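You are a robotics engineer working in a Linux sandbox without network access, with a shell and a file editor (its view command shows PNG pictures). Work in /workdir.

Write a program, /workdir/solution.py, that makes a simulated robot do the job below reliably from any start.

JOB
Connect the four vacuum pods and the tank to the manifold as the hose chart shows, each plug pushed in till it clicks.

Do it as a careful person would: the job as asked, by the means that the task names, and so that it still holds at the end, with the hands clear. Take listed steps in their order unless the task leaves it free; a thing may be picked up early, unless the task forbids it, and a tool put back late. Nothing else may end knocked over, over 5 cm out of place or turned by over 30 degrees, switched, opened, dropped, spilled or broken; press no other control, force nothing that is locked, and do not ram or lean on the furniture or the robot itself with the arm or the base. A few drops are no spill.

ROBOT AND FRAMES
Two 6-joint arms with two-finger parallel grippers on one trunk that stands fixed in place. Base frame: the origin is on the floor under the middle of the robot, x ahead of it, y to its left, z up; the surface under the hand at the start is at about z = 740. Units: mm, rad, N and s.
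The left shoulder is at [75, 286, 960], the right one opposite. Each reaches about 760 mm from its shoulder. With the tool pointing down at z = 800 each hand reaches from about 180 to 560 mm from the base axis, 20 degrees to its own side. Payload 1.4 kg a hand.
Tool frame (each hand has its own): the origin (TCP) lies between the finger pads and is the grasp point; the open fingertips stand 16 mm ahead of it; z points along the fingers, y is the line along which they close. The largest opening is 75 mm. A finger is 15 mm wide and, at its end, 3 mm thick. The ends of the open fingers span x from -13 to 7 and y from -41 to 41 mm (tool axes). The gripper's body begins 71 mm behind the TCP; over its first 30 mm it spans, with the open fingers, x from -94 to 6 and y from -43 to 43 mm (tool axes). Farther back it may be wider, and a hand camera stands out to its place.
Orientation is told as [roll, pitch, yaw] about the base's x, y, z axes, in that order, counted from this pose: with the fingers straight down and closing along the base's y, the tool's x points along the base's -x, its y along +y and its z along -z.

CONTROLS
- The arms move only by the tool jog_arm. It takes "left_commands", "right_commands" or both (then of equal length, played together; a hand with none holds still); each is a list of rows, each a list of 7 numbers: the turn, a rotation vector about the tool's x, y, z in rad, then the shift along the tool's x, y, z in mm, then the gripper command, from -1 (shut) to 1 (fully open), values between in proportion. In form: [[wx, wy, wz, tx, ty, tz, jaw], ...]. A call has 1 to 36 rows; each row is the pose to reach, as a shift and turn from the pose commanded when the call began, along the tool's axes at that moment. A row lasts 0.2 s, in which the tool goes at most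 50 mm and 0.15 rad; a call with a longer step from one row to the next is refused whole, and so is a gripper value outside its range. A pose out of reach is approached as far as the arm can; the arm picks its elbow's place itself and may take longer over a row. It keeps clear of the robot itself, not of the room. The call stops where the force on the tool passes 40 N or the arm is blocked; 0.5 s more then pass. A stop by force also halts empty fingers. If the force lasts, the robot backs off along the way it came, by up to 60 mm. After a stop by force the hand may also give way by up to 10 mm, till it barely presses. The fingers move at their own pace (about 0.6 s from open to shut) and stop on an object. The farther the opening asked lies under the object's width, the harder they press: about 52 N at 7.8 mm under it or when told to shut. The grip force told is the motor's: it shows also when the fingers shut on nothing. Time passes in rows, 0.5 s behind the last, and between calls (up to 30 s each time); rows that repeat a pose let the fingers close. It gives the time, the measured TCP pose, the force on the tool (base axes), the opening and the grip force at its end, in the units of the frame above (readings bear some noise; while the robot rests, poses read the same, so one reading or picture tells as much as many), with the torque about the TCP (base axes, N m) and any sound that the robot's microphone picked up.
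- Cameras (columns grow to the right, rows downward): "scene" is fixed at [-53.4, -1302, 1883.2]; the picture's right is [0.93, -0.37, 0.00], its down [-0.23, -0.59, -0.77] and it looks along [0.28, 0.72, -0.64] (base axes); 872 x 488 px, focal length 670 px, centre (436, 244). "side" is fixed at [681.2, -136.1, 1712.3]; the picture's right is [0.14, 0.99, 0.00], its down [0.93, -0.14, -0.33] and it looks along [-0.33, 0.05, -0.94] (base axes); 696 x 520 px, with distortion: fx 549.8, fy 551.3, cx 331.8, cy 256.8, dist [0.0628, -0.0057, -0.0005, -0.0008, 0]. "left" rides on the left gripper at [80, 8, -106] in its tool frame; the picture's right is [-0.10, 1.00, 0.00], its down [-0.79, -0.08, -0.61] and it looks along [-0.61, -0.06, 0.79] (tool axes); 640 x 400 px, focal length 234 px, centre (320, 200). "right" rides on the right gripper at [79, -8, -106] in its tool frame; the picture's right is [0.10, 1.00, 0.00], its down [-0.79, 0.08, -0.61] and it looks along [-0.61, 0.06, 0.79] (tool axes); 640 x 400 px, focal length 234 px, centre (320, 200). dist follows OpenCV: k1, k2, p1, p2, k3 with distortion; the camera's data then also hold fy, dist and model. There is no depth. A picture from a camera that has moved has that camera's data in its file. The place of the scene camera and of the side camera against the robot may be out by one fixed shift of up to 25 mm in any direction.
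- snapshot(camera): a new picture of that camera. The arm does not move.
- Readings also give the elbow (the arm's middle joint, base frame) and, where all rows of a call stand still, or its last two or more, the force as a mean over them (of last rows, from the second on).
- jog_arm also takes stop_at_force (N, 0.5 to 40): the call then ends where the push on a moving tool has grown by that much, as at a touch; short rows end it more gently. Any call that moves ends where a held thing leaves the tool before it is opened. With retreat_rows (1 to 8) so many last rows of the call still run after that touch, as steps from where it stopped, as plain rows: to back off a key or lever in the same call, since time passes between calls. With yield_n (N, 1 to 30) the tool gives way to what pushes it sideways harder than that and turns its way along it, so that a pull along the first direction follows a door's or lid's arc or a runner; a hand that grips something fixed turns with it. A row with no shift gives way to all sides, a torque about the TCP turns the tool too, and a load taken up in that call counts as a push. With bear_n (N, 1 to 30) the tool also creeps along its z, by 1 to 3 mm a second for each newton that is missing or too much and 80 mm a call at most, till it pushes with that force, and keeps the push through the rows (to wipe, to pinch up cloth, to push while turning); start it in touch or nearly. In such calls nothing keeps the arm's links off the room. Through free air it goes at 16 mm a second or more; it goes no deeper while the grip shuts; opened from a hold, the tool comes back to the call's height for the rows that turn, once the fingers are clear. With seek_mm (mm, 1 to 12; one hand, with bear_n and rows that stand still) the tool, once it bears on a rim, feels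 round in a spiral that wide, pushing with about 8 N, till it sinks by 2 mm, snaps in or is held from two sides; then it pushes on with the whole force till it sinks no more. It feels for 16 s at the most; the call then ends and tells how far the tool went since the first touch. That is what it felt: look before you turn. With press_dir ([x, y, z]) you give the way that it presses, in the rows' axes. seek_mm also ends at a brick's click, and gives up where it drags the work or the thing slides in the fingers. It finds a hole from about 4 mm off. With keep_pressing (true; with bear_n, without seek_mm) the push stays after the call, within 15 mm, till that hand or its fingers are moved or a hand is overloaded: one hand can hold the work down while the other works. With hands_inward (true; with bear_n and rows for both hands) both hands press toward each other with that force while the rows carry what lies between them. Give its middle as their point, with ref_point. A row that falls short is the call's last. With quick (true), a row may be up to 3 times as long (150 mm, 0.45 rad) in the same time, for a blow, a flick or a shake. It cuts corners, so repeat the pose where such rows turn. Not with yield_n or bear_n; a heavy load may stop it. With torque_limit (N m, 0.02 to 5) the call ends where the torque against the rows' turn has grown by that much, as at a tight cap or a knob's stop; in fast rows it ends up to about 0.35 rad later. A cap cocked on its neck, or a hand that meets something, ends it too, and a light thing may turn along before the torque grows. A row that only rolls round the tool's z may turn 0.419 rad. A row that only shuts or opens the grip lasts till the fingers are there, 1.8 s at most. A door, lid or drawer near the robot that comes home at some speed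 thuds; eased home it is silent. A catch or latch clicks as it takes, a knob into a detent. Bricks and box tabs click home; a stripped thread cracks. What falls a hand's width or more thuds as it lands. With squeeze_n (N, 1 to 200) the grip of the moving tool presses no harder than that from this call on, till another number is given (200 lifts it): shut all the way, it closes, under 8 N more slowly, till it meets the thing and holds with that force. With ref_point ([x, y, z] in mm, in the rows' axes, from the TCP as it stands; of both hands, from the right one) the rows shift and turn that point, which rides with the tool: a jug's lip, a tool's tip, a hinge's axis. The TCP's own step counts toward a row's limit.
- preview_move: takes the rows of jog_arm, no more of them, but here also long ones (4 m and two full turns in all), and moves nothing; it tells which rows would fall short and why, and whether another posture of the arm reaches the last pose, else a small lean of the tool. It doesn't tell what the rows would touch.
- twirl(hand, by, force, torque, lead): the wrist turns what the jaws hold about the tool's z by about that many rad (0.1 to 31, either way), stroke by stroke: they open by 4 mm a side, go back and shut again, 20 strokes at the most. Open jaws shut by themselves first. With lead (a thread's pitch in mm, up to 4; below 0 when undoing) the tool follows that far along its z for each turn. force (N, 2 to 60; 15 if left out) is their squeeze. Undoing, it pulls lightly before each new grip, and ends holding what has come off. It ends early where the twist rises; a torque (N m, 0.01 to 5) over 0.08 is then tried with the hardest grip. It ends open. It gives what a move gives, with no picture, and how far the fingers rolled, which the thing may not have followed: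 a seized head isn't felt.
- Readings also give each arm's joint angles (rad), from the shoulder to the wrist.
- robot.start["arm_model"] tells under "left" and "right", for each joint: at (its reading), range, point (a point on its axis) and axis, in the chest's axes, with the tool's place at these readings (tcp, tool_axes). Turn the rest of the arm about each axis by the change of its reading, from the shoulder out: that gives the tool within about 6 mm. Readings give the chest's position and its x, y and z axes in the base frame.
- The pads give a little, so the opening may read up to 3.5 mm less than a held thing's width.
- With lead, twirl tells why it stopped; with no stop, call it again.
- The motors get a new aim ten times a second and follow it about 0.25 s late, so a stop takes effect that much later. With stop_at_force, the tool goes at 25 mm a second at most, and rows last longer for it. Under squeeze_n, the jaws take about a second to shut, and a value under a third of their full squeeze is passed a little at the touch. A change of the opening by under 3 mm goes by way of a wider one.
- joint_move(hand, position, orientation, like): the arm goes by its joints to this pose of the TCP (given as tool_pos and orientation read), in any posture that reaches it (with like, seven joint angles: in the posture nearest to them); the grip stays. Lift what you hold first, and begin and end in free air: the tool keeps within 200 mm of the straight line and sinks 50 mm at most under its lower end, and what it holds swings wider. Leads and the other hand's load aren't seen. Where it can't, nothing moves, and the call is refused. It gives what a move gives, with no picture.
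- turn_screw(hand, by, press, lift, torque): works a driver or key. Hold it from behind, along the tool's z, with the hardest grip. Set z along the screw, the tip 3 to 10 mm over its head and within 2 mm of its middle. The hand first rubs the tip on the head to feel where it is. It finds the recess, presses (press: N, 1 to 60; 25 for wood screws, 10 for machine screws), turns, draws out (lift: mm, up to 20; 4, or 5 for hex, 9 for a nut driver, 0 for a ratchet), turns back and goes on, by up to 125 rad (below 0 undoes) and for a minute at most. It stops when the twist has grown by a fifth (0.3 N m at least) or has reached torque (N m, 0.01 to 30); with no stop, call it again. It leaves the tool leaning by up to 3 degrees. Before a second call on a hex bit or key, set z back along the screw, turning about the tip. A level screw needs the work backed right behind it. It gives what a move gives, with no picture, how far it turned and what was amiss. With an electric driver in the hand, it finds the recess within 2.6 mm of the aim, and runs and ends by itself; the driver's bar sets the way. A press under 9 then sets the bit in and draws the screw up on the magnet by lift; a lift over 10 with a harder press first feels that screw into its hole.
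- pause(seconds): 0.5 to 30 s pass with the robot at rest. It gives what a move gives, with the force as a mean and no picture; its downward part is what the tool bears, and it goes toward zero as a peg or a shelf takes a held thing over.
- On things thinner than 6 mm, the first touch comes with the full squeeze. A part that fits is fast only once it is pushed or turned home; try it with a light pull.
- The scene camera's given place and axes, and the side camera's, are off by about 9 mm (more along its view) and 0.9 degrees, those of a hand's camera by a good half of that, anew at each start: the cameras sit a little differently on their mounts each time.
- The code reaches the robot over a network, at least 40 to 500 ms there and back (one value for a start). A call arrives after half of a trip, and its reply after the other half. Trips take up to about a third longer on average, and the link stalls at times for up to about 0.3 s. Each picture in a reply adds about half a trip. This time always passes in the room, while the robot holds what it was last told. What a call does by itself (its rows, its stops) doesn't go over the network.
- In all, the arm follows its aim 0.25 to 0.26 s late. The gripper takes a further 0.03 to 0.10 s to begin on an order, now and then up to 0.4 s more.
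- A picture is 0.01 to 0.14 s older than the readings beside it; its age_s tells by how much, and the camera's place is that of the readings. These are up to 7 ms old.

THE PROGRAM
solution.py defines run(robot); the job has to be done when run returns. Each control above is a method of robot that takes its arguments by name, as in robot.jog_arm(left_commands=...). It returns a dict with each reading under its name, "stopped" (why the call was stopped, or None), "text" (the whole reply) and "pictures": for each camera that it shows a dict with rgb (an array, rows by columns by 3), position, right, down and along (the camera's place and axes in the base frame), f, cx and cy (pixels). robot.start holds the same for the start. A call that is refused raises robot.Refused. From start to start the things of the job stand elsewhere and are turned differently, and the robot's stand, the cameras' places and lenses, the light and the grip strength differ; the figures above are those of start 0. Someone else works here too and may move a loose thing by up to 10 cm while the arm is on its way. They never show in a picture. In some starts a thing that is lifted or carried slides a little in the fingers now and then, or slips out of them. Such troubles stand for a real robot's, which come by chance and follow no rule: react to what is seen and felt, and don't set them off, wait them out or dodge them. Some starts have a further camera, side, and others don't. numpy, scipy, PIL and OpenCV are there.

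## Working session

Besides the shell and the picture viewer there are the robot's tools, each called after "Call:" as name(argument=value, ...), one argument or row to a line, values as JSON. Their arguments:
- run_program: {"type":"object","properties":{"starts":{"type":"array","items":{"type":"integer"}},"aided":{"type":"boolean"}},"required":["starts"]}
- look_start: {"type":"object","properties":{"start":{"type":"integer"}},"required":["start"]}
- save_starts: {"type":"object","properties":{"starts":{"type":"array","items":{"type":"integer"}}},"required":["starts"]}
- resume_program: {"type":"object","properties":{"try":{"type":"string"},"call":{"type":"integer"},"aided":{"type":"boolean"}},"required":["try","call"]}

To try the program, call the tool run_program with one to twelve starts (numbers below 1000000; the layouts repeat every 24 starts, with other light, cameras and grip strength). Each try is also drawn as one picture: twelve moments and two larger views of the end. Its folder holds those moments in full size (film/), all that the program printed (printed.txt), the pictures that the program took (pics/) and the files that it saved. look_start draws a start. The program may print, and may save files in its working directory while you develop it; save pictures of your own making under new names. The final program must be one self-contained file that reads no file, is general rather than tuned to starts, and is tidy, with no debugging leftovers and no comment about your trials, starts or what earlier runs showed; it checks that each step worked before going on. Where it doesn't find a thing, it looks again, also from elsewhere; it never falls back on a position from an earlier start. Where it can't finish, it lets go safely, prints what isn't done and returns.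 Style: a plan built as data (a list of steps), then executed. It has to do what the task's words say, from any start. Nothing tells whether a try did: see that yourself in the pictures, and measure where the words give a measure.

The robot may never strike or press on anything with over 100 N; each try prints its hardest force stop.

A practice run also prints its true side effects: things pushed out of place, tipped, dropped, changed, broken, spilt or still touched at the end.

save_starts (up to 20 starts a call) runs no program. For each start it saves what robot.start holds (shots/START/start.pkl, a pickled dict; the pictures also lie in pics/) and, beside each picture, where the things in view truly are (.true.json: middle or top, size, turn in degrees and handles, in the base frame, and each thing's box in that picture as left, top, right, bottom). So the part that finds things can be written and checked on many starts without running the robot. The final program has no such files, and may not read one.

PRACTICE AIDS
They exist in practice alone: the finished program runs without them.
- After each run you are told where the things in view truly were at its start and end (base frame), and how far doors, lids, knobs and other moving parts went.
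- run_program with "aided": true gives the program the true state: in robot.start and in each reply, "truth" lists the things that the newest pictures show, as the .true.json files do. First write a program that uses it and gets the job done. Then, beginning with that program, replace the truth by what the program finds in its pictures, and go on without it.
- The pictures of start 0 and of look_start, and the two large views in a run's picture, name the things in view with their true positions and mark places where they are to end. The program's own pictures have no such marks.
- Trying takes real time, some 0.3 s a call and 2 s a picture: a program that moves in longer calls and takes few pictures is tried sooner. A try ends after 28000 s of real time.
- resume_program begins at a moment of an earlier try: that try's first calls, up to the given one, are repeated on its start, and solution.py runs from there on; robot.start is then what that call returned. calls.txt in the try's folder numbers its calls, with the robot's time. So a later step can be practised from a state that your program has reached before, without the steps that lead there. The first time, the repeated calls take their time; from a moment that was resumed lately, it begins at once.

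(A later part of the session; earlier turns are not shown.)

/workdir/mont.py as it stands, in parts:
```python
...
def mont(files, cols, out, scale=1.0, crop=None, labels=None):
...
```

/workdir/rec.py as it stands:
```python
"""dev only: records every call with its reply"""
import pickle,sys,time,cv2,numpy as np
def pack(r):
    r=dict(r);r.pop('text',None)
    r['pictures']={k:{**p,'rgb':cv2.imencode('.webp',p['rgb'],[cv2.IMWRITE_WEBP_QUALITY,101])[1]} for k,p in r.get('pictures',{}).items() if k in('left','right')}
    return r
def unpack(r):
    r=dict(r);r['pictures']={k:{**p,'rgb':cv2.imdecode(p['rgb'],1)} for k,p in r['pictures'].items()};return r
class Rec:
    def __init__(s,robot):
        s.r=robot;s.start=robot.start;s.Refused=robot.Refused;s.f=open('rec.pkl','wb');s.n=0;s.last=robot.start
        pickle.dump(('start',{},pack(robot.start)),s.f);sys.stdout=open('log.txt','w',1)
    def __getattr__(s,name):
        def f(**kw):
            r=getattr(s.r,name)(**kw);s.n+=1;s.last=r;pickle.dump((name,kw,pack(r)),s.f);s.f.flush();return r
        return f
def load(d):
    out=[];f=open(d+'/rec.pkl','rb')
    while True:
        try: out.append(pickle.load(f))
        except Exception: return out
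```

Call:
run_program(
  starts=[0,1,2,3,4,5,6,7,8,9,10,11],
)

```text
start 0: the program ran to its end; ended at 18 s after 18 calls; force stops 0; side effects: none; picture: runs/014_start0/film.png
truly, at the start (base frame, mm): red hose middle [384.0, -190.0, 746.0]; red hose plug middle [330.0, 63.0, 748.0], turned -66.0 degrees; red hose plug middle [397.0, -451.0, 747.0], turned 107.0 degrees; yellow hose middle [265.0, -76.0, 744.0]; yellow hose plug middle [246.0, 185.0, 747.0], turned 17.0 degrees; yellow hose plug middle [285.0, -337.0, 747.0], turned 152.0 degrees; green hose middle [449.0, -162.0, 746.0]; green hose plug middle [486.0, 97.0, 747.0], turned 95.0 degrees; green hose plug middle [439.0, -422.0, 747.0], turned 82.0 degrees; blue hose middle [414.0, -31.0, 744.0]; blue hose plug middle [370.0, 227.0, 747.0], turned 100.0 degrees; blue hose plug middle [489.0, -280.0, 747.0], turned 139.0 degrees; black hose middle [387.0, 11.0, 746.0]; black hose plug middle [474.0, 256.0, 747.0], turned 45.0 degrees; black hose plug middle [330.0, -241.0, 747.0], turned 156.0 degrees; hose chart middle [765.0, -195.0, 873.0], turned -85.0 degrees
truly, at the end (base frame, mm): red hose middle [384.0, -190.0, 746.0]; red hose plug middle [330.0, 63.0, 748.0], turned -66.0 degrees; red hose plug middle [397.0, -451.0, 747.0], turned 107.0 degrees; yellow hose middle [265.0, -76.0, 744.0]; yellow hose plug middle [246.0, 185.0, 747.0], turned 17.0 degrees; yellow hose plug middle [285.0, -337.0, 747.0], turned 152.0 degrees; green hose middle [449.0, -162.0, 746.0]; green hose plug middle [486.0, 97.0, 747.0], turned 95.0 degrees; green hose plug middle [439.0, -422.0, 747.0], turned 82.0 degrees; blue hose middle [414.0, -31.0, 744.0]; blue hose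 plug middle [370.0, 227.0, 747.0], turned 100.0 degrees; blue hose plug middle [489.0, -280.0, 747.0], turned 139.0 degrees; black hose middle [387.0, 11.0, 746.0]; black hose plug middle [474.0, 256.0, 747.0], turned 45.0 degrees; black hose plug middle [330.0, -241.0, 747.0], turned 156.0 degrees

start 1: the program ran to its end; ended at 22 s after 18 calls; force stops 0; side effects: none; picture: runs/014_start1/film.png
truly, at the start (base frame, mm): red hose middle [320.0, 62.0, 747.0]; red hose plug middle [379.0, 317.0, 747.0], turned 80.0 degrees; red hose plug middle [263.0, -194.0, 747.0], turned -96.0 degrees; yellow hose middle [235.0, -84.0, 744.0]; yellow hose plug middle [206.0, 176.0, 747.0], turned 34.0 degrees; yellow hose plug middle [264.0, -345.0, 747.0], turned 155.0 degrees; green hose middle [366.0, -62.0, 744.0]; green hose plug middle [372.0, 199.0, 747.0], turned 100.0 degrees; green hose plug middle [363.0, -324.0, 747.0], turned 71.0 degrees; blue hose middle [333.0, -34.0, 744.0]; blue hose plug middle [315.0, 227.0, 747.0], turned 73.0 degrees; blue hose plug middle [320.0, -294.0, 747.0], turned 120.0 degrees; black hose middle [277.0, 89.0, 745.0]; black hose plug middle [279.0, 345.0, 747.0], turned 168.0 degrees; black hose plug middle [351.0, -158.0, 751.0], turned 22.0 degrees; hose chart middle [632.0, -49.0, 873.0], turned -78.0 degrees
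truly, at the end (base frame, mm): red hose middle [320.0, 62.0, 747.0]; red hose plug middle [379.0, 317.0, 747.0], turned 80.0 degrees; red hose plug middle [263.0, -194.0, 747.0], turned -96.0 degrees; yellow hose middle [235.0, -84.0, 744.0]; yellow hose plug middle [206.0, 176.0, 747.0], turned 34.0 degrees; yellow hose plug middle [264.0, -345.0, 747.0], turned 155.0 degrees; green hose middle [366.0, -62.0, 744.0]; green hose plug middle [372.0, 199.0, 747.0], turned 100.0 degrees; green hose plug middle [363.0, -324.0, 747.0], turned 71.0 degrees; blue hose middle [333.0, -34.0, 744.0]; blue hose plug middle [315.0, 227.0, 747.0], turned 73.0 degrees; blue hose plug middle [320.0, -294.0, 747.0], turned 120.0 degrees; black hose middle [277.0, 89.0, 745.0]; black hose plug middle [279.0, 345.0, 747.0], turned 168.0 degrees; black hose plug middle [351.0, -158.0, 751.0], turned 22.0 degrees; hose chart middle [632.0, -49.0, 873.0], turned -78.0 degrees

start 2: the program ran to its end; ended at 23 s after 18 calls; force stops 0; side effects: none; picture: runs/014_start2/film.png
truly, at the start (base frame, mm): red hose middle [382.0, 19.0, 744.0]; red hose plug middle [384.0, 281.0, 747.0], turned 92.0 degrees; red hose plug middle [380.0, -243.0, 747.0], turned 84.0 degrees; yellow hose middle [301.0, -34.0, 744.0]; yellow hose plug middle [268.0, 226.0, 747.0], turned -4.0 degrees; yellow hose plug middle [333.0, -293.0, 747.0], turned 116.0 degrees; green hose middle [454.0, 45.0, 746.0]; green hose plug middle [443.0, 306.0, 747.0], turned 108.0 degrees; green hose plug middle [452.0, -217.0, 747.0], turned 77.0 degrees; blue hose middle [434.0, 123.0, 744.0]; blue hose plug middle [412.0, 383.0, 747.0], turned 59.0 degrees; blue hose plug middle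 [484.0, -133.0, 747.0], turned 68.0 degrees; black hose middle [329.0, 87.0, 744.0]; black hose plug middle [325.0, 349.0, 747.0], turned 103.0 degrees; black hose plug middle [345.0, -174.0, 747.0], turned 92.0 degrees
truly, at the end (base frame, mm): red hose middle [382.0, 19.0, 744.0]; red hose plug middle [384.0, 281.0, 747.0], turned 92.0 degrees; red hose plug middle [380.0, -243.0, 747.0], turned 84.0 degrees; yellow hose middle [301.0, -34.0, 744.0]; yellow hose plug middle [268.0, 226.0, 747.0], turned -4.0 degrees; yellow hose plug middle [333.0, -293.0, 747.0], turned 116.0 degrees; green hose middle [454.0, 45.0, 746.0]; green hose plug middle [443.0, 306.0, 747.0], turned 108.0 degrees; green hose plug middle [452.0, -217.0, 747.0], turned 77.0 degrees; blue hose middle [434.0, 123.0, 744.0]; blue hose plug middle [412.0, 383.0, 747.0], turned 59.0 degrees; blue hose plug middle [484.0, -133.0, 747.0], turned 68.0 degrees; black hose middle [329.0, 87.0, 744.0]; black hose plug middle [325.0, 349.0, 747.0], turned 103.0 degrees; black hose plug middle [345.0, -174.0, 747.0], turned 92.0 degrees

start 3: the program ran to its end; ended at 23 s after 18 calls; force stops 0; side effects: none; picture: runs/014_start3/film.png
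truly, at the start (base frame, mm): red hose middle [305.0, -66.0, 744.0]; red hose plug middle [292.0, 196.0, 747.0], turned 98.0 degrees; red hose plug middle [318.0, -327.0, 747.0], turned 85.0 degrees; yellow hose middle [242.0, -136.0, 744.0]; yellow hose plug middle [184.0, 120.0, 747.0], turned 26.0 degrees; yellow hose plug middle [299.0, -391.0, 747.0], turned 160.0 degrees; green hose middle [378.0, -47.0, 744.0]; green hose plug middle [393.0, 214.0, 747.0], turned 90.0 degrees; green hose plug middle [368.0, -309.0, 747.0], turned 97.0 degrees; blue hose middle [361.0, 156.0, 745.0]; blue hose plug middle [338.0, 417.0, 747.0], turned 103.0 degrees; blue hose plug middle [396.0, -103.0, 748.0], turned -78.0 degrees; black hose middle [323.0, 152.0, 744.0]; black hose plug middle [302.0, 413.0, 747.0], turned 134.0 degrees; black hose plug middle [343.0, -109.0, 747.0], turned 65.0 degrees; hose chart middle [647.0, 43.0, 873.0], turned -85.0 degrees
truly, at the end (base frame, mm): red hose middle [305.0, -66.0, 744.0]; red hose plug middle [292.0, 196.0, 747.0], turned 98.0 degrees; red hose plug middle [318.0, -327.0, 747.0], turned 85.0 degrees; yellow hose middle [242.0, -136.0, 744.0]; yellow hose plug middle [184.0, 120.0, 747.0], turned 26.0 degrees; yellow hose plug middle [299.0, -391.0, 747.0], turned 160.0 degrees; green hose middle [378.0, -47.0, 744.0]; green hose plug middle [393.0, 214.0, 747.0], turned 90.0 degrees; green hose plug middle [368.0, -309.0, 747.0], turned 97.0 degrees; blue hose middle [361.0, 156.0, 745.0]; blue hose plug middle [338.0, 417.0, 747.0], turned 103.0 degrees; blue hose plug middle [396.0, -103.0, 748.0], turned -78.0 degrees; black hose middle [323.0, 152.0, 744.0]; black hose plug middle [302.0, 413.0, 747.0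], turned 134.0 degrees; black hose plug middle [343.0, -109.0, 747.0], turned 65.0 degrees; hose chart middle [647.0, 43.0, 873.0], turned -85.0 degrees

start 4: the program ran to its end; ended at 21 s after 18 calls; force stops 0; side effects: none; picture: runs/014_start4/film.png
truly, at the start (base frame, mm): red hose middle [395.0, -195.0, 744.0]; red hose plug middle [395.0, 67.0, 747.0], turned 88.0 degrees; red hose plug middle [392.0, -456.0, 747.0], turned 85.0 degrees; yellow hose middle [237.0, -223.0, 744.0]; yellow hose plug middle [250.0, 38.0, 747.0], turned 10.0 degrees; yellow hose plug middle [225.0, -484.0, 747.0], turned 145.0 degrees; green hose middle [427.0, -72.0, 744.0]; green hose plug middle [426.0, 190.0, 747.0], turned 127.0 degrees; green hose plug middle [428.0, -333.0, 747.0], turned 63.0 degrees; blue hose middle [359.0, -73.0, 744.0]; blue hose plug middle [362.0, 188.0, 747.0], turned 94.0 degrees; blue hose plug middle [329.0, -332.0, 747.0], turned 83.0 degrees; black hose middle [274.0, 2.0, 744.0]; black hose plug middle [256.0, 263.0, 747.0], turned 132.0 degrees; black hose plug middle [292.0, -259.0, 747.0], turned 66.0 degrees; hose chart middle [701.0, -158.0, 873.0], turned -80.0 degrees
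truly, at the end (base frame, mm): red hose middle [395.0, -195.0, 744.0]; red hose plug middle [395.0, 67.0, 747.0], turned 88.0 degrees; red hose plug middle [392.0, -456.0, 747.0], turned 85.0 degrees; yellow hose middle [237.0, -223.0, 744.0]; yellow hose plug middle [250.0, 38.0, 747.0], turned 10.0 degrees; yellow hose plug middle [225.0, -484.0, 747.0], turned 145.0 degrees; green hose middle [427.0, -72.0, 744.0]; green hose plug middle [426.0, 190.0, 747.0], turned 127.0 degrees; green hose plug middle [428.0, -333.0, 747.0], turned 63.0 degrees; blue hose middle [359.0, -73.0, 744.0]; blue hose plug middle [362.0, 188.0, 747.0], turned 94.0 degrees; blue hose plug middle [329.0, -332.0, 747.0], turned 83.0 degrees; black hose middle [274.0, 2.0, 744.0]; black hose plug middle [256.0, 263.0, 747.0], turned 132.0 degrees; black hose plug middle [292.0, -259.0, 747.0], turned 66.0 degrees; hose chart middle [701.0, -158.0, 873.0], turned -80.0 degrees

start 5: the program ran to its end; ended at 17 s after 18 calls; force stops 0; side effects: none; picture: runs/014_start5/film.png
truly, at the start (base frame, mm): red hose middle [396.0, -44.0, 747.0]; red hose plug middle [379.0, 216.0, 749.0], turned -169.0 degrees; red hose plug middle [384.0, -305.0, 748.0], turned -8.0 degrees; yellow hose middle [440.0, -182.0, 745.0]; yellow hose plug middle [493.0, 75.0, 748.0], turned -103.0 degrees; yellow hose plug middle [383.0, -437.0, 747.0], turned 73.0 degrees; green hose middle [475.0, -49.0, 744.0]; green hose plug middle [478.0, 212.0, 747.0], turned 99.0 degrees; green hose plug middle [472.0, -311.0, 747.0], turned 64.0 degrees; blue hose middle [405.0, 99.0, 744.0]; blue hose plug middle [382.0, 359.0, 747.0], turned 76.0 degrees; blue hose plug middle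 [426.0, -162.0, 747.0], turned 98.0 degrees; black hose middle [383.0, 113.0, 746.0]; black hose plug middle [432.0, 370.0, 747.0], turned -60.0 degrees; black hose plug middle [340.0, -145.0, 747.0], turned 148.0 degrees
truly, at the end (base frame, mm): red hose middle [396.0, -44.0, 747.0]; red hose plug middle [379.0, 216.0, 749.0], turned -169.0 degrees; red hose plug middle [384.0, -305.0, 748.0], turned -8.0 degrees; yellow hose middle [440.0, -182.0, 745.0]; yellow hose plug middle [493.0, 75.0, 748.0], turned -103.0 degrees; yellow hose plug middle [383.0, -437.0, 747.0], turned 73.0 degrees; green hose middle [475.0, -49.0, 744.0]; green hose plug middle [478.0, 212.0, 747.0], turned 99.0 degrees; green hose plug middle [472.0, -311.0, 747.0], turned 64.0 degrees; blue hose middle [405.0, 99.0, 744.0]; blue hose plug middle [382.0, 359.0, 747.0], turned 76.0 degrees; blue hose plug middle [426.0, -162.0, 747.0], turned 98.0 degrees; black hose middle [383.0, 113.0, 746.0]; black hose plug middle [432.0, 370.0, 747.0], turned -60.0 degrees; black hose plug middle [340.0, -145.0, 747.0], turned 148.0 degrees

start 6: the program ran to its end; ended at 24 s after 18 calls; force stops 0; side effects: none; picture: runs/014_start6/film.png
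truly, at the start (base frame, mm): red hose middle [357.0, -127.0, 744.0]; red hose plug middle [360.0, 134.0, 747.0], turned 91.0 degrees; red hose plug middle [357.0, -389.0, 747.0], turned 85.0 degrees; yellow hose middle [257.0, -12.0, 744.0]; yellow hose plug middle [258.0, 250.0, 747.0], turned 13.0 degrees; yellow hose plug middle [256.0, -274.0, 747.0], turned 147.0 degrees; green hose middle [480.0, -16.0, 744.0]; green hose plug middle [492.0, 245.0, 747.0], turned 97.0 degrees; green hose plug middle [475.0, -278.0, 747.0], turned 79.0 degrees; blue hose middle [451.0, 71.0, 744.0]; blue hose plug middle [489.0, 330.0, 747.0], turned 68.0 degrees; blue hose plug middle [413.0, -188.0, 747.0], turned 102.0 degrees; black hose middle [385.0, 45.0, 744.0]; black hose plug middle [391.0, 306.0, 747.0], turned 94.0 degrees; black hose plug middle [400.0, -216.0, 747.0], turned 93.0 degrees; hose chart middle [721.0, -113.0, 873.0], turned -82.0 degrees
truly, at the end (base frame, mm): red hose middle [357.0, -127.0, 744.0]; red hose plug middle [360.0, 134.0, 747.0], turned 91.0 degrees; red hose plug middle [357.0, -389.0, 747.0], turned 85.0 degrees; yellow hose middle [257.0, -12.0, 744.0]; yellow hose plug middle [258.0, 250.0, 747.0], turned 13.0 degrees; yellow hose plug middle [256.0, -274.0, 747.0], turned 147.0 degrees; green hose middle [480.0, -16.0, 744.0]; green hose plug middle [492.0, 245.0, 747.0], turned 97.0 degrees; green hose plug middle [475.0, -278.0, 747.0], turned 79.0 degrees; blue hose middle [451.0, 71.0, 744.0]; blue hose plug middle [489.0, 330.0, 747.0], turned 68.0 degrees; blue hose plug middle [413.0, -188.0, 747.0], turned 102.0 degrees; black hose middle [385.0, 45.0, 744.0]; black hose plug middle [391.0, 306.0, 747.0], turned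 94.0 degrees; black hose plug middle [400.0, -216.0, 747.0], turned 93.0 degrees; hose chart middle [721.0, -113.0, 873.0], turned -82.0 degrees

start 7: the program ran to its end; ended at 17 s after 18 calls; force stops 0; side effects: none; picture: runs/014_start7/film.png
truly, at the start (base frame, mm): red hose middle [340.0, -115.0, 744.0]; red hose plug middle [331.0, 147.0, 747.0], turned 94.0 degrees; red hose plug middle [349.0, -377.0, 747.0], turned 87.0 degrees; yellow hose middle [263.0, -145.0, 744.0]; yellow hose plug middle [263.0, 116.0, 747.0], turned 79.0 degrees; yellow hose plug middle [269.0, -407.0, 747.0], turned 110.0 degrees; green hose middle [432.0, -62.0, 744.0]; green hose plug middle [419.0, 199.0, 747.0], turned 130.0 degrees; green hose plug middle [445.0, -324.0, 747.0], turned 66.0 degrees; blue hose middle [393.0, 111.0, 744.0]; blue hose plug middle [421.0, 371.0, 747.0], turned 46.0 degrees; blue hose plug middle [364.0, -149.0, 747.0], turned 108.0 degrees; black hose middle [298.0, -23.0, 744.0]; black hose plug middle [308.0, 238.0, 747.0], turned 107.0 degrees; black hose plug middle [318.0, -283.0, 747.0], turned 107.0 degrees
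truly, at the end (base frame, mm): red hose middle [340.0, -115.0, 744.0]; red hose plug middle [331.0, 147.0, 747.0], turned 94.0 degrees; red hose plug middle [349.0, -377.0, 747.0], turned 87.0 degrees; yellow hose middle [263.0, -145.0, 744.0]; yellow hose plug middle [263.0, 116.0, 747.0], turned 79.0 degrees; yellow hose plug middle [269.0, -407.0, 747.0], turned 110.0 degrees; green hose middle [432.0, -62.0, 744.0]; green hose plug middle [419.0, 199.0, 747.0], turned 130.0 degrees; green hose plug middle [445.0, -324.0, 747.0], turned 66.0 degrees; blue hose middle [393.0, 111.0, 744.0]; blue hose plug middle [421.0, 371.0, 747.0], turned 46.0 degrees; blue hose plug middle [364.0, -149.0, 747.0], turned 108.0 degrees; black hose middle [298.0, -23.0, 744.0]; black hose plug middle [308.0, 238.0, 747.0], turned 107.0 degrees; black hose plug middle [318.0, -283.0, 747.0], turned 107.0 degrees; hose chart middle [711.0, -35.0, 873.0], turned -98.0 degrees

start 8: the program ran to its end; ended at 25 s after 18 calls; force stops 0; side effects: none; picture: runs/014_start8/film.png
truly, at the start (base frame, mm): red hose middle [341.0, 7.0, 744.0]; red hose plug middle [323.0, 268.0, 747.0], turned 97.0 degrees; red hose plug middle [358.0, -255.0, 747.0], turned 88.0 degrees; yellow hose middle [235.0, -8.0, 744.0]; yellow hose plug middle [236.0, 254.0, 747.0], turned 13.0 degrees; yellow hose plug middle [233.0, -270.0, 747.0], turned 147.0 degrees; green hose middle [432.0, 37.0, 744.0]; green hose plug middle [429.0, 299.0, 747.0], turned 131.0 degrees; green hose plug middle [435.0, -225.0, 747.0], turned 61.0 degrees; blue hose middle [385.0, 107.0, 744.0]; blue hose plug middle [391.0, 368.0, 747.0], turned 50.0 degrees; blue hose plug middle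 [379.0, -155.0, 747.0], turned 114.0 degrees; black hose middle [312.0, -57.0, 744.0]; black hose plug middle [309.0, 205.0, 747.0], turned 129.0 degrees; black hose plug middle [314.0, -319.0, 747.0], turned 62.0 degrees
truly, at the end (base frame, mm): red hose middle [341.0, 7.0, 744.0]; red hose plug middle [323.0, 268.0, 747.0], turned 97.0 degrees; red hose plug middle [358.0, -255.0, 747.0], turned 88.0 degrees; yellow hose middle [235.0, -8.0, 744.0]; yellow hose plug middle [236.0, 254.0, 747.0], turned 13.0 degrees; yellow hose plug middle [233.0, -270.0, 747.0], turned 147.0 degrees; green hose middle [432.0, 37.0, 744.0]; green hose plug middle [429.0, 299.0, 747.0], turned 131.0 degrees; green hose plug middle [435.0, -225.0, 747.0], turned 61.0 degrees; blue hose middle [385.0, 107.0, 744.0]; blue hose plug middle [391.0, 368.0, 747.0], turned 50.0 degrees; blue hose plug middle [379.0, -155.0, 747.0], turned 114.0 degrees; black hose middle [312.0, -57.0, 744.0]; black hose plug middle [309.0, 205.0, 747.0], turned 129.0 degrees; black hose plug middle [314.0, -319.0, 747.0], turned 62.0 degrees; hose chart middle [739.0, 90.0, 873.0], turned -90.0 degrees

start 9: the program ran to its end; ended at 17 s after 18 calls; force stops 0; side effects: none; picture: runs/014_start9/film.png
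truly, at the start (base frame, mm): red hose middle [363.0, -112.0, 744.0]; red hose plug middle [367.0, 148.0, 747.0], turned -177.0 degrees; red hose plug middle [343.0, -373.0, 747.0], turned 111.0 degrees; yellow hose middle [367.0, -81.0, 746.0]; yellow hose plug middle [288.0, 168.0, 747.0], turned 65.0 degrees; yellow hose plug middle [424.0, -336.0, 747.0], turned 104.0 degrees; green hose middle [477.0, -57.0, 744.0]; green hose plug middle [470.0, 205.0, 747.0], turned 132.0 degrees; green hose plug middle [485.0, -319.0, 747.0], turned 62.0 degrees; blue hose middle [420.0, 88.0, 744.0]; blue hose plug middle [427.0, 350.0, 747.0], turned 83.0 degrees; blue hose plug middle [419.0, -174.0, 747.0], turned 109.0 degrees; black hose middle [342.0, 71.0, 746.0]; black hose plug middle [368.0, 331.0, 747.0], turned 112.0 degrees; black hose plug middle [314.0, -189.0, 747.0], turned 73.0 degrees
truly, at the end (base frame, mm): red hose middle [363.0, -112.0, 744.0]; red hose plug middle [367.0, 148.0, 747.0], turned -177.0 degrees; red hose plug middle [343.0, -373.0, 747.0], turned 111.0 degrees; yellow hose middle [367.0, -81.0, 746.0]; yellow hose plug middle [288.0, 168.0, 747.0], turned 65.0 degrees; yellow hose plug middle [424.0, -336.0, 747.0], turned 104.0 degrees; green hose middle [477.0, -57.0, 744.0]; green hose plug middle [470.0, 205.0, 747.0], turned 132.0 degrees; green hose plug middle [485.0, -319.0, 747.0], turned 62.0 degrees; blue hose middle [420.0, 88.0, 744.0]; blue hose plug middle [427.0, 350.0, 747.0], turned 83.0 degrees; blue hose plug middle [419.0, -174.0, 747.0], turned 109.0 degrees; black hose middle [342.0, 71.0, 746.0]; black hose plug middle [368.0, 331.0, 747.0], turned 112.0 degrees; black hose plug middle [314.0, -189.0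, 747.0], turned 73.0 degrees

start 10: the program ran to its end; ended at 18 s after 18 calls; force stops 0; side effects: none; picture: runs/014_start10/film.png
truly, at the start (base frame, mm): red hose middle [428.0, -108.0, 744.0]; red hose plug middle [393.0, 151.0, 747.0], turned 80.0 degrees; red hose plug middle [463.0, -367.0, 747.0], turned 61.0 degrees; yellow hose middle [306.0, -150.0, 744.0]; yellow hose plug middle [255.0, 107.0, 747.0], turned 24.0 degrees; yellow hose plug middle [357.0, -407.0, 747.0], turned 159.0 degrees; green hose middle [491.0, 68.0, 744.0]; green hose plug middle [507.0, 329.0, 747.0], turned 113.0 degrees; green hose plug middle [480.0, -194.0, 747.0], turned 94.0 degrees; blue hose middle [432.0, 9.0, 746.0]; blue hose plug middle [475.0, 266.0, 747.0], turned 97.0 degrees; blue hose plug middle [378.0, -247.0, 747.0], turned -104.0 degrees; black hose middle [334.0, 122.0, 744.0]; black hose plug middle [318.0, 383.0, 747.0], turned 134.0 degrees; black hose plug middle [350.0, -139.0, 747.0], turned 64.0 degrees
truly, at the end (base frame, mm): red hose middle [428.0, -108.0, 744.0]; red hose plug middle [393.0, 151.0, 747.0], turned 80.0 degrees; red hose plug middle [463.0, -367.0, 747.0], turned 61.0 degrees; yellow hose middle [306.0, -150.0, 744.0]; yellow hose plug middle [255.0, 107.0, 747.0], turned 24.0 degrees; yellow hose plug middle [357.0, -407.0, 747.0], turned 159.0 degrees; green hose middle [491.0, 68.0, 744.0]; green hose plug middle [507.0, 329.0, 747.0], turned 113.0 degrees; green hose plug middle [480.0, -194.0, 747.0], turned 94.0 degrees; blue hose middle [432.0, 9.0, 746.0]; blue hose plug middle [475.0, 266.0, 747.0], turned 97.0 degrees; blue hose plug middle [378.0, -247.0, 747.0], turned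 -104.0 degrees; black hose middle [334.0, 122.0, 744.0]; black hose plug middle [318.0, 383.0, 747.0], turned 134.0 degrees; black hose plug middle [350.0, -139.0, 747.0], turned 64.0 degrees; hose chart middle [740.0, -80.0, 873.0], turned -81.0 degrees

start 11: the program ran to its end; ended at 20 s after 18 calls; force stops 0; side effects: none; picture: runs/014_start11/film.png
truly, at the start (base frame, mm): red hose middle [304.0, -78.0, 744.0]; red hose plug middle [317.0, 184.0, 747.0], turned 92.0 degrees; red hose plug middle [291.0, -339.0, 747.0], turned 83.0 degrees; yellow hose middle [246.0, 34.0, 744.0]; yellow hose plug middle [254.0, 295.0, 747.0], turned 11.0 degrees; yellow hose plug middle [237.0, -228.0, 747.0], turned 146.0 degrees; green hose middle [422.0, -16.0, 744.0]; green hose plug middle [413.0, 246.0, 747.0], turned 132.0 degrees; green hose plug middle [432.0, -277.0, 747.0], turned 62.0 degrees; blue hose middle [352.0, 84.0, 746.0]; blue hose plug middle [328.0, 343.0, 747.0], turned 64.0 degrees; blue hose plug middle [334.0, -176.0, 747.0], turned -100.0 degrees; black hose middle [354.0, 34.0, 744.0]; black hose plug middle [311.0, 292.0, 747.0], turned 94.0 degrees; black hose plug middle [377.0, -226.0, 747.0], turned 66.0 degrees; hose chart middle [714.0, -10.0, 873.0], turned -86.0 degrees
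truly, at the end (base frame, mm): red hose middle [304.0, -78.0, 744.0]; red hose plug middle [317.0, 184.0, 747.0], turned 92.0 degrees; red hose plug middle [291.0, -339.0, 747.0], turned 83.0 degrees; yellow hose middle [246.0, 34.0, 744.0]; yellow hose plug middle [254.0, 295.0, 747.0], turned 11.0 degrees; yellow hose plug middle [237.0, -228.0, 747.0], turned 146.0 degrees; green hose middle [422.0, -16.0, 744.0]; green hose plug middle [413.0, 246.0, 747.0], turned 132.0 degrees; green hose plug middle [432.0, -277.0, 747.0], turned 62.0 degrees; blue hose middle [352.0, 84.0, 746.0]; blue hose plug middle [328.0, 343.0, 747.0], turned 64.0 degrees; blue hose plug middle [334.0, -176.0, 747.0], turned -100.0 degrees; black hose middle [354.0, 34.0, 744.0]; black hose plug middle [311.0, 292.0, 747.0], turned 94.0 degrees; black hose plug middle [377.0, -226.0, 747.0], turned 66.0 degrees; hose chart middle [714.0, -10.0, 873.0], turned -86.0 degrees
```

```bash
cd /workdir; ls runs; cat runs/014_start3/log.txt; du -sh runs/014_start3
```

```text
003_start0
004_start0
005_start0
005_start6
006_start0
007_start0
008_start0
009_start0
010_start0
011_start0
012_start0
013_start0
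014_start0
014_start1
014_start10
014_start11
014_start2
014_start3
014_start4
014_start5
014_start6
014_start7
014_start8
014_start9
None [299.5, 200.3, 979.2] [299.2, -200.0, 980.0] 1.8
None [397.2, 187.9, 1016.8] [397.5, -190.0, 1016.2] 6.0
None [323.5, 169.7, 903.3] [320.8, -173.0, 900.6] 9.6
None [317.0, 381.0, 898.5] [316.7, -381.3, 899.4] 13.4
None [313.2, 379.9, 918.8] [312.1, -380.4, 919.9] 17.3
None [310.7, 168.4, 918.6] [308.6, -168.7, 919.9] 21.2
13M	runs/014_start3
```

```bash
cd /workdir && python3 - <<'E'
from rec import *;from mont import *
def pics(s): return [list(unpack(r)['pictures'].values())[0]['rgb'][::-1,::-1,::-1].copy() for n,k,r in load(f'runs/014_start{s}') if n=='snapshot']
P=pics(3)
mont([P[i] for i in(1,0,3,2,5,4,7,6,9,8,11,10)],4,'v/a.png',.75)
E
```

```text
(no output)
```

View /workdir/v/a.png

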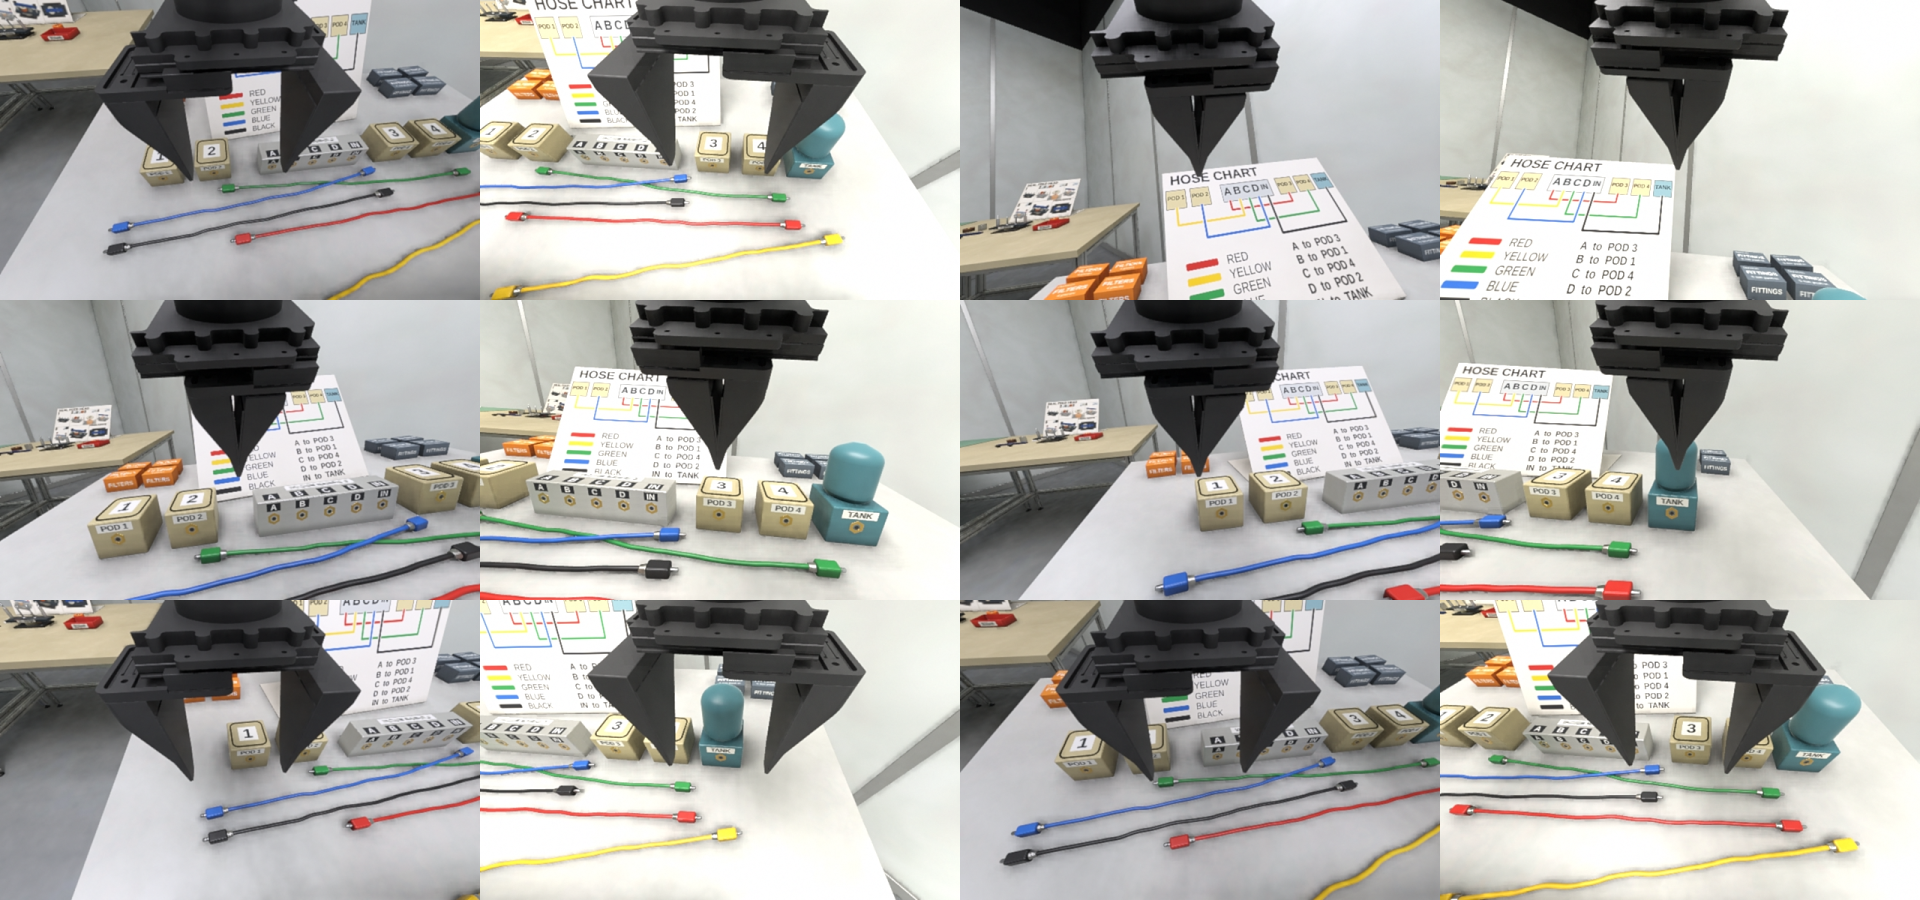

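```bash
cd /workdir && python3 - <<'E'
from rec import *;from mont import *
def pics(s): return [list(unpack(r)['pictures'].values())[0]['rgb'][::-1,::-1,::-1].copy() for n,k,r in load(f'runs/014_start{s}') if n=='snapshot']
A=[];B=[]
for s in range(12):
    P=pics(s);A+=[P[5][150:330],P[4][150:330]];B+=[P[3][190:400],P[2][190:400]]
mont(A,4,'v/a.png',.75,labels=[i//2 for i in range(24)]);mont(B,4,'v/b.png',.75,labels=[i//2 for i in range(24)])
E
```

```text
(no output)
```

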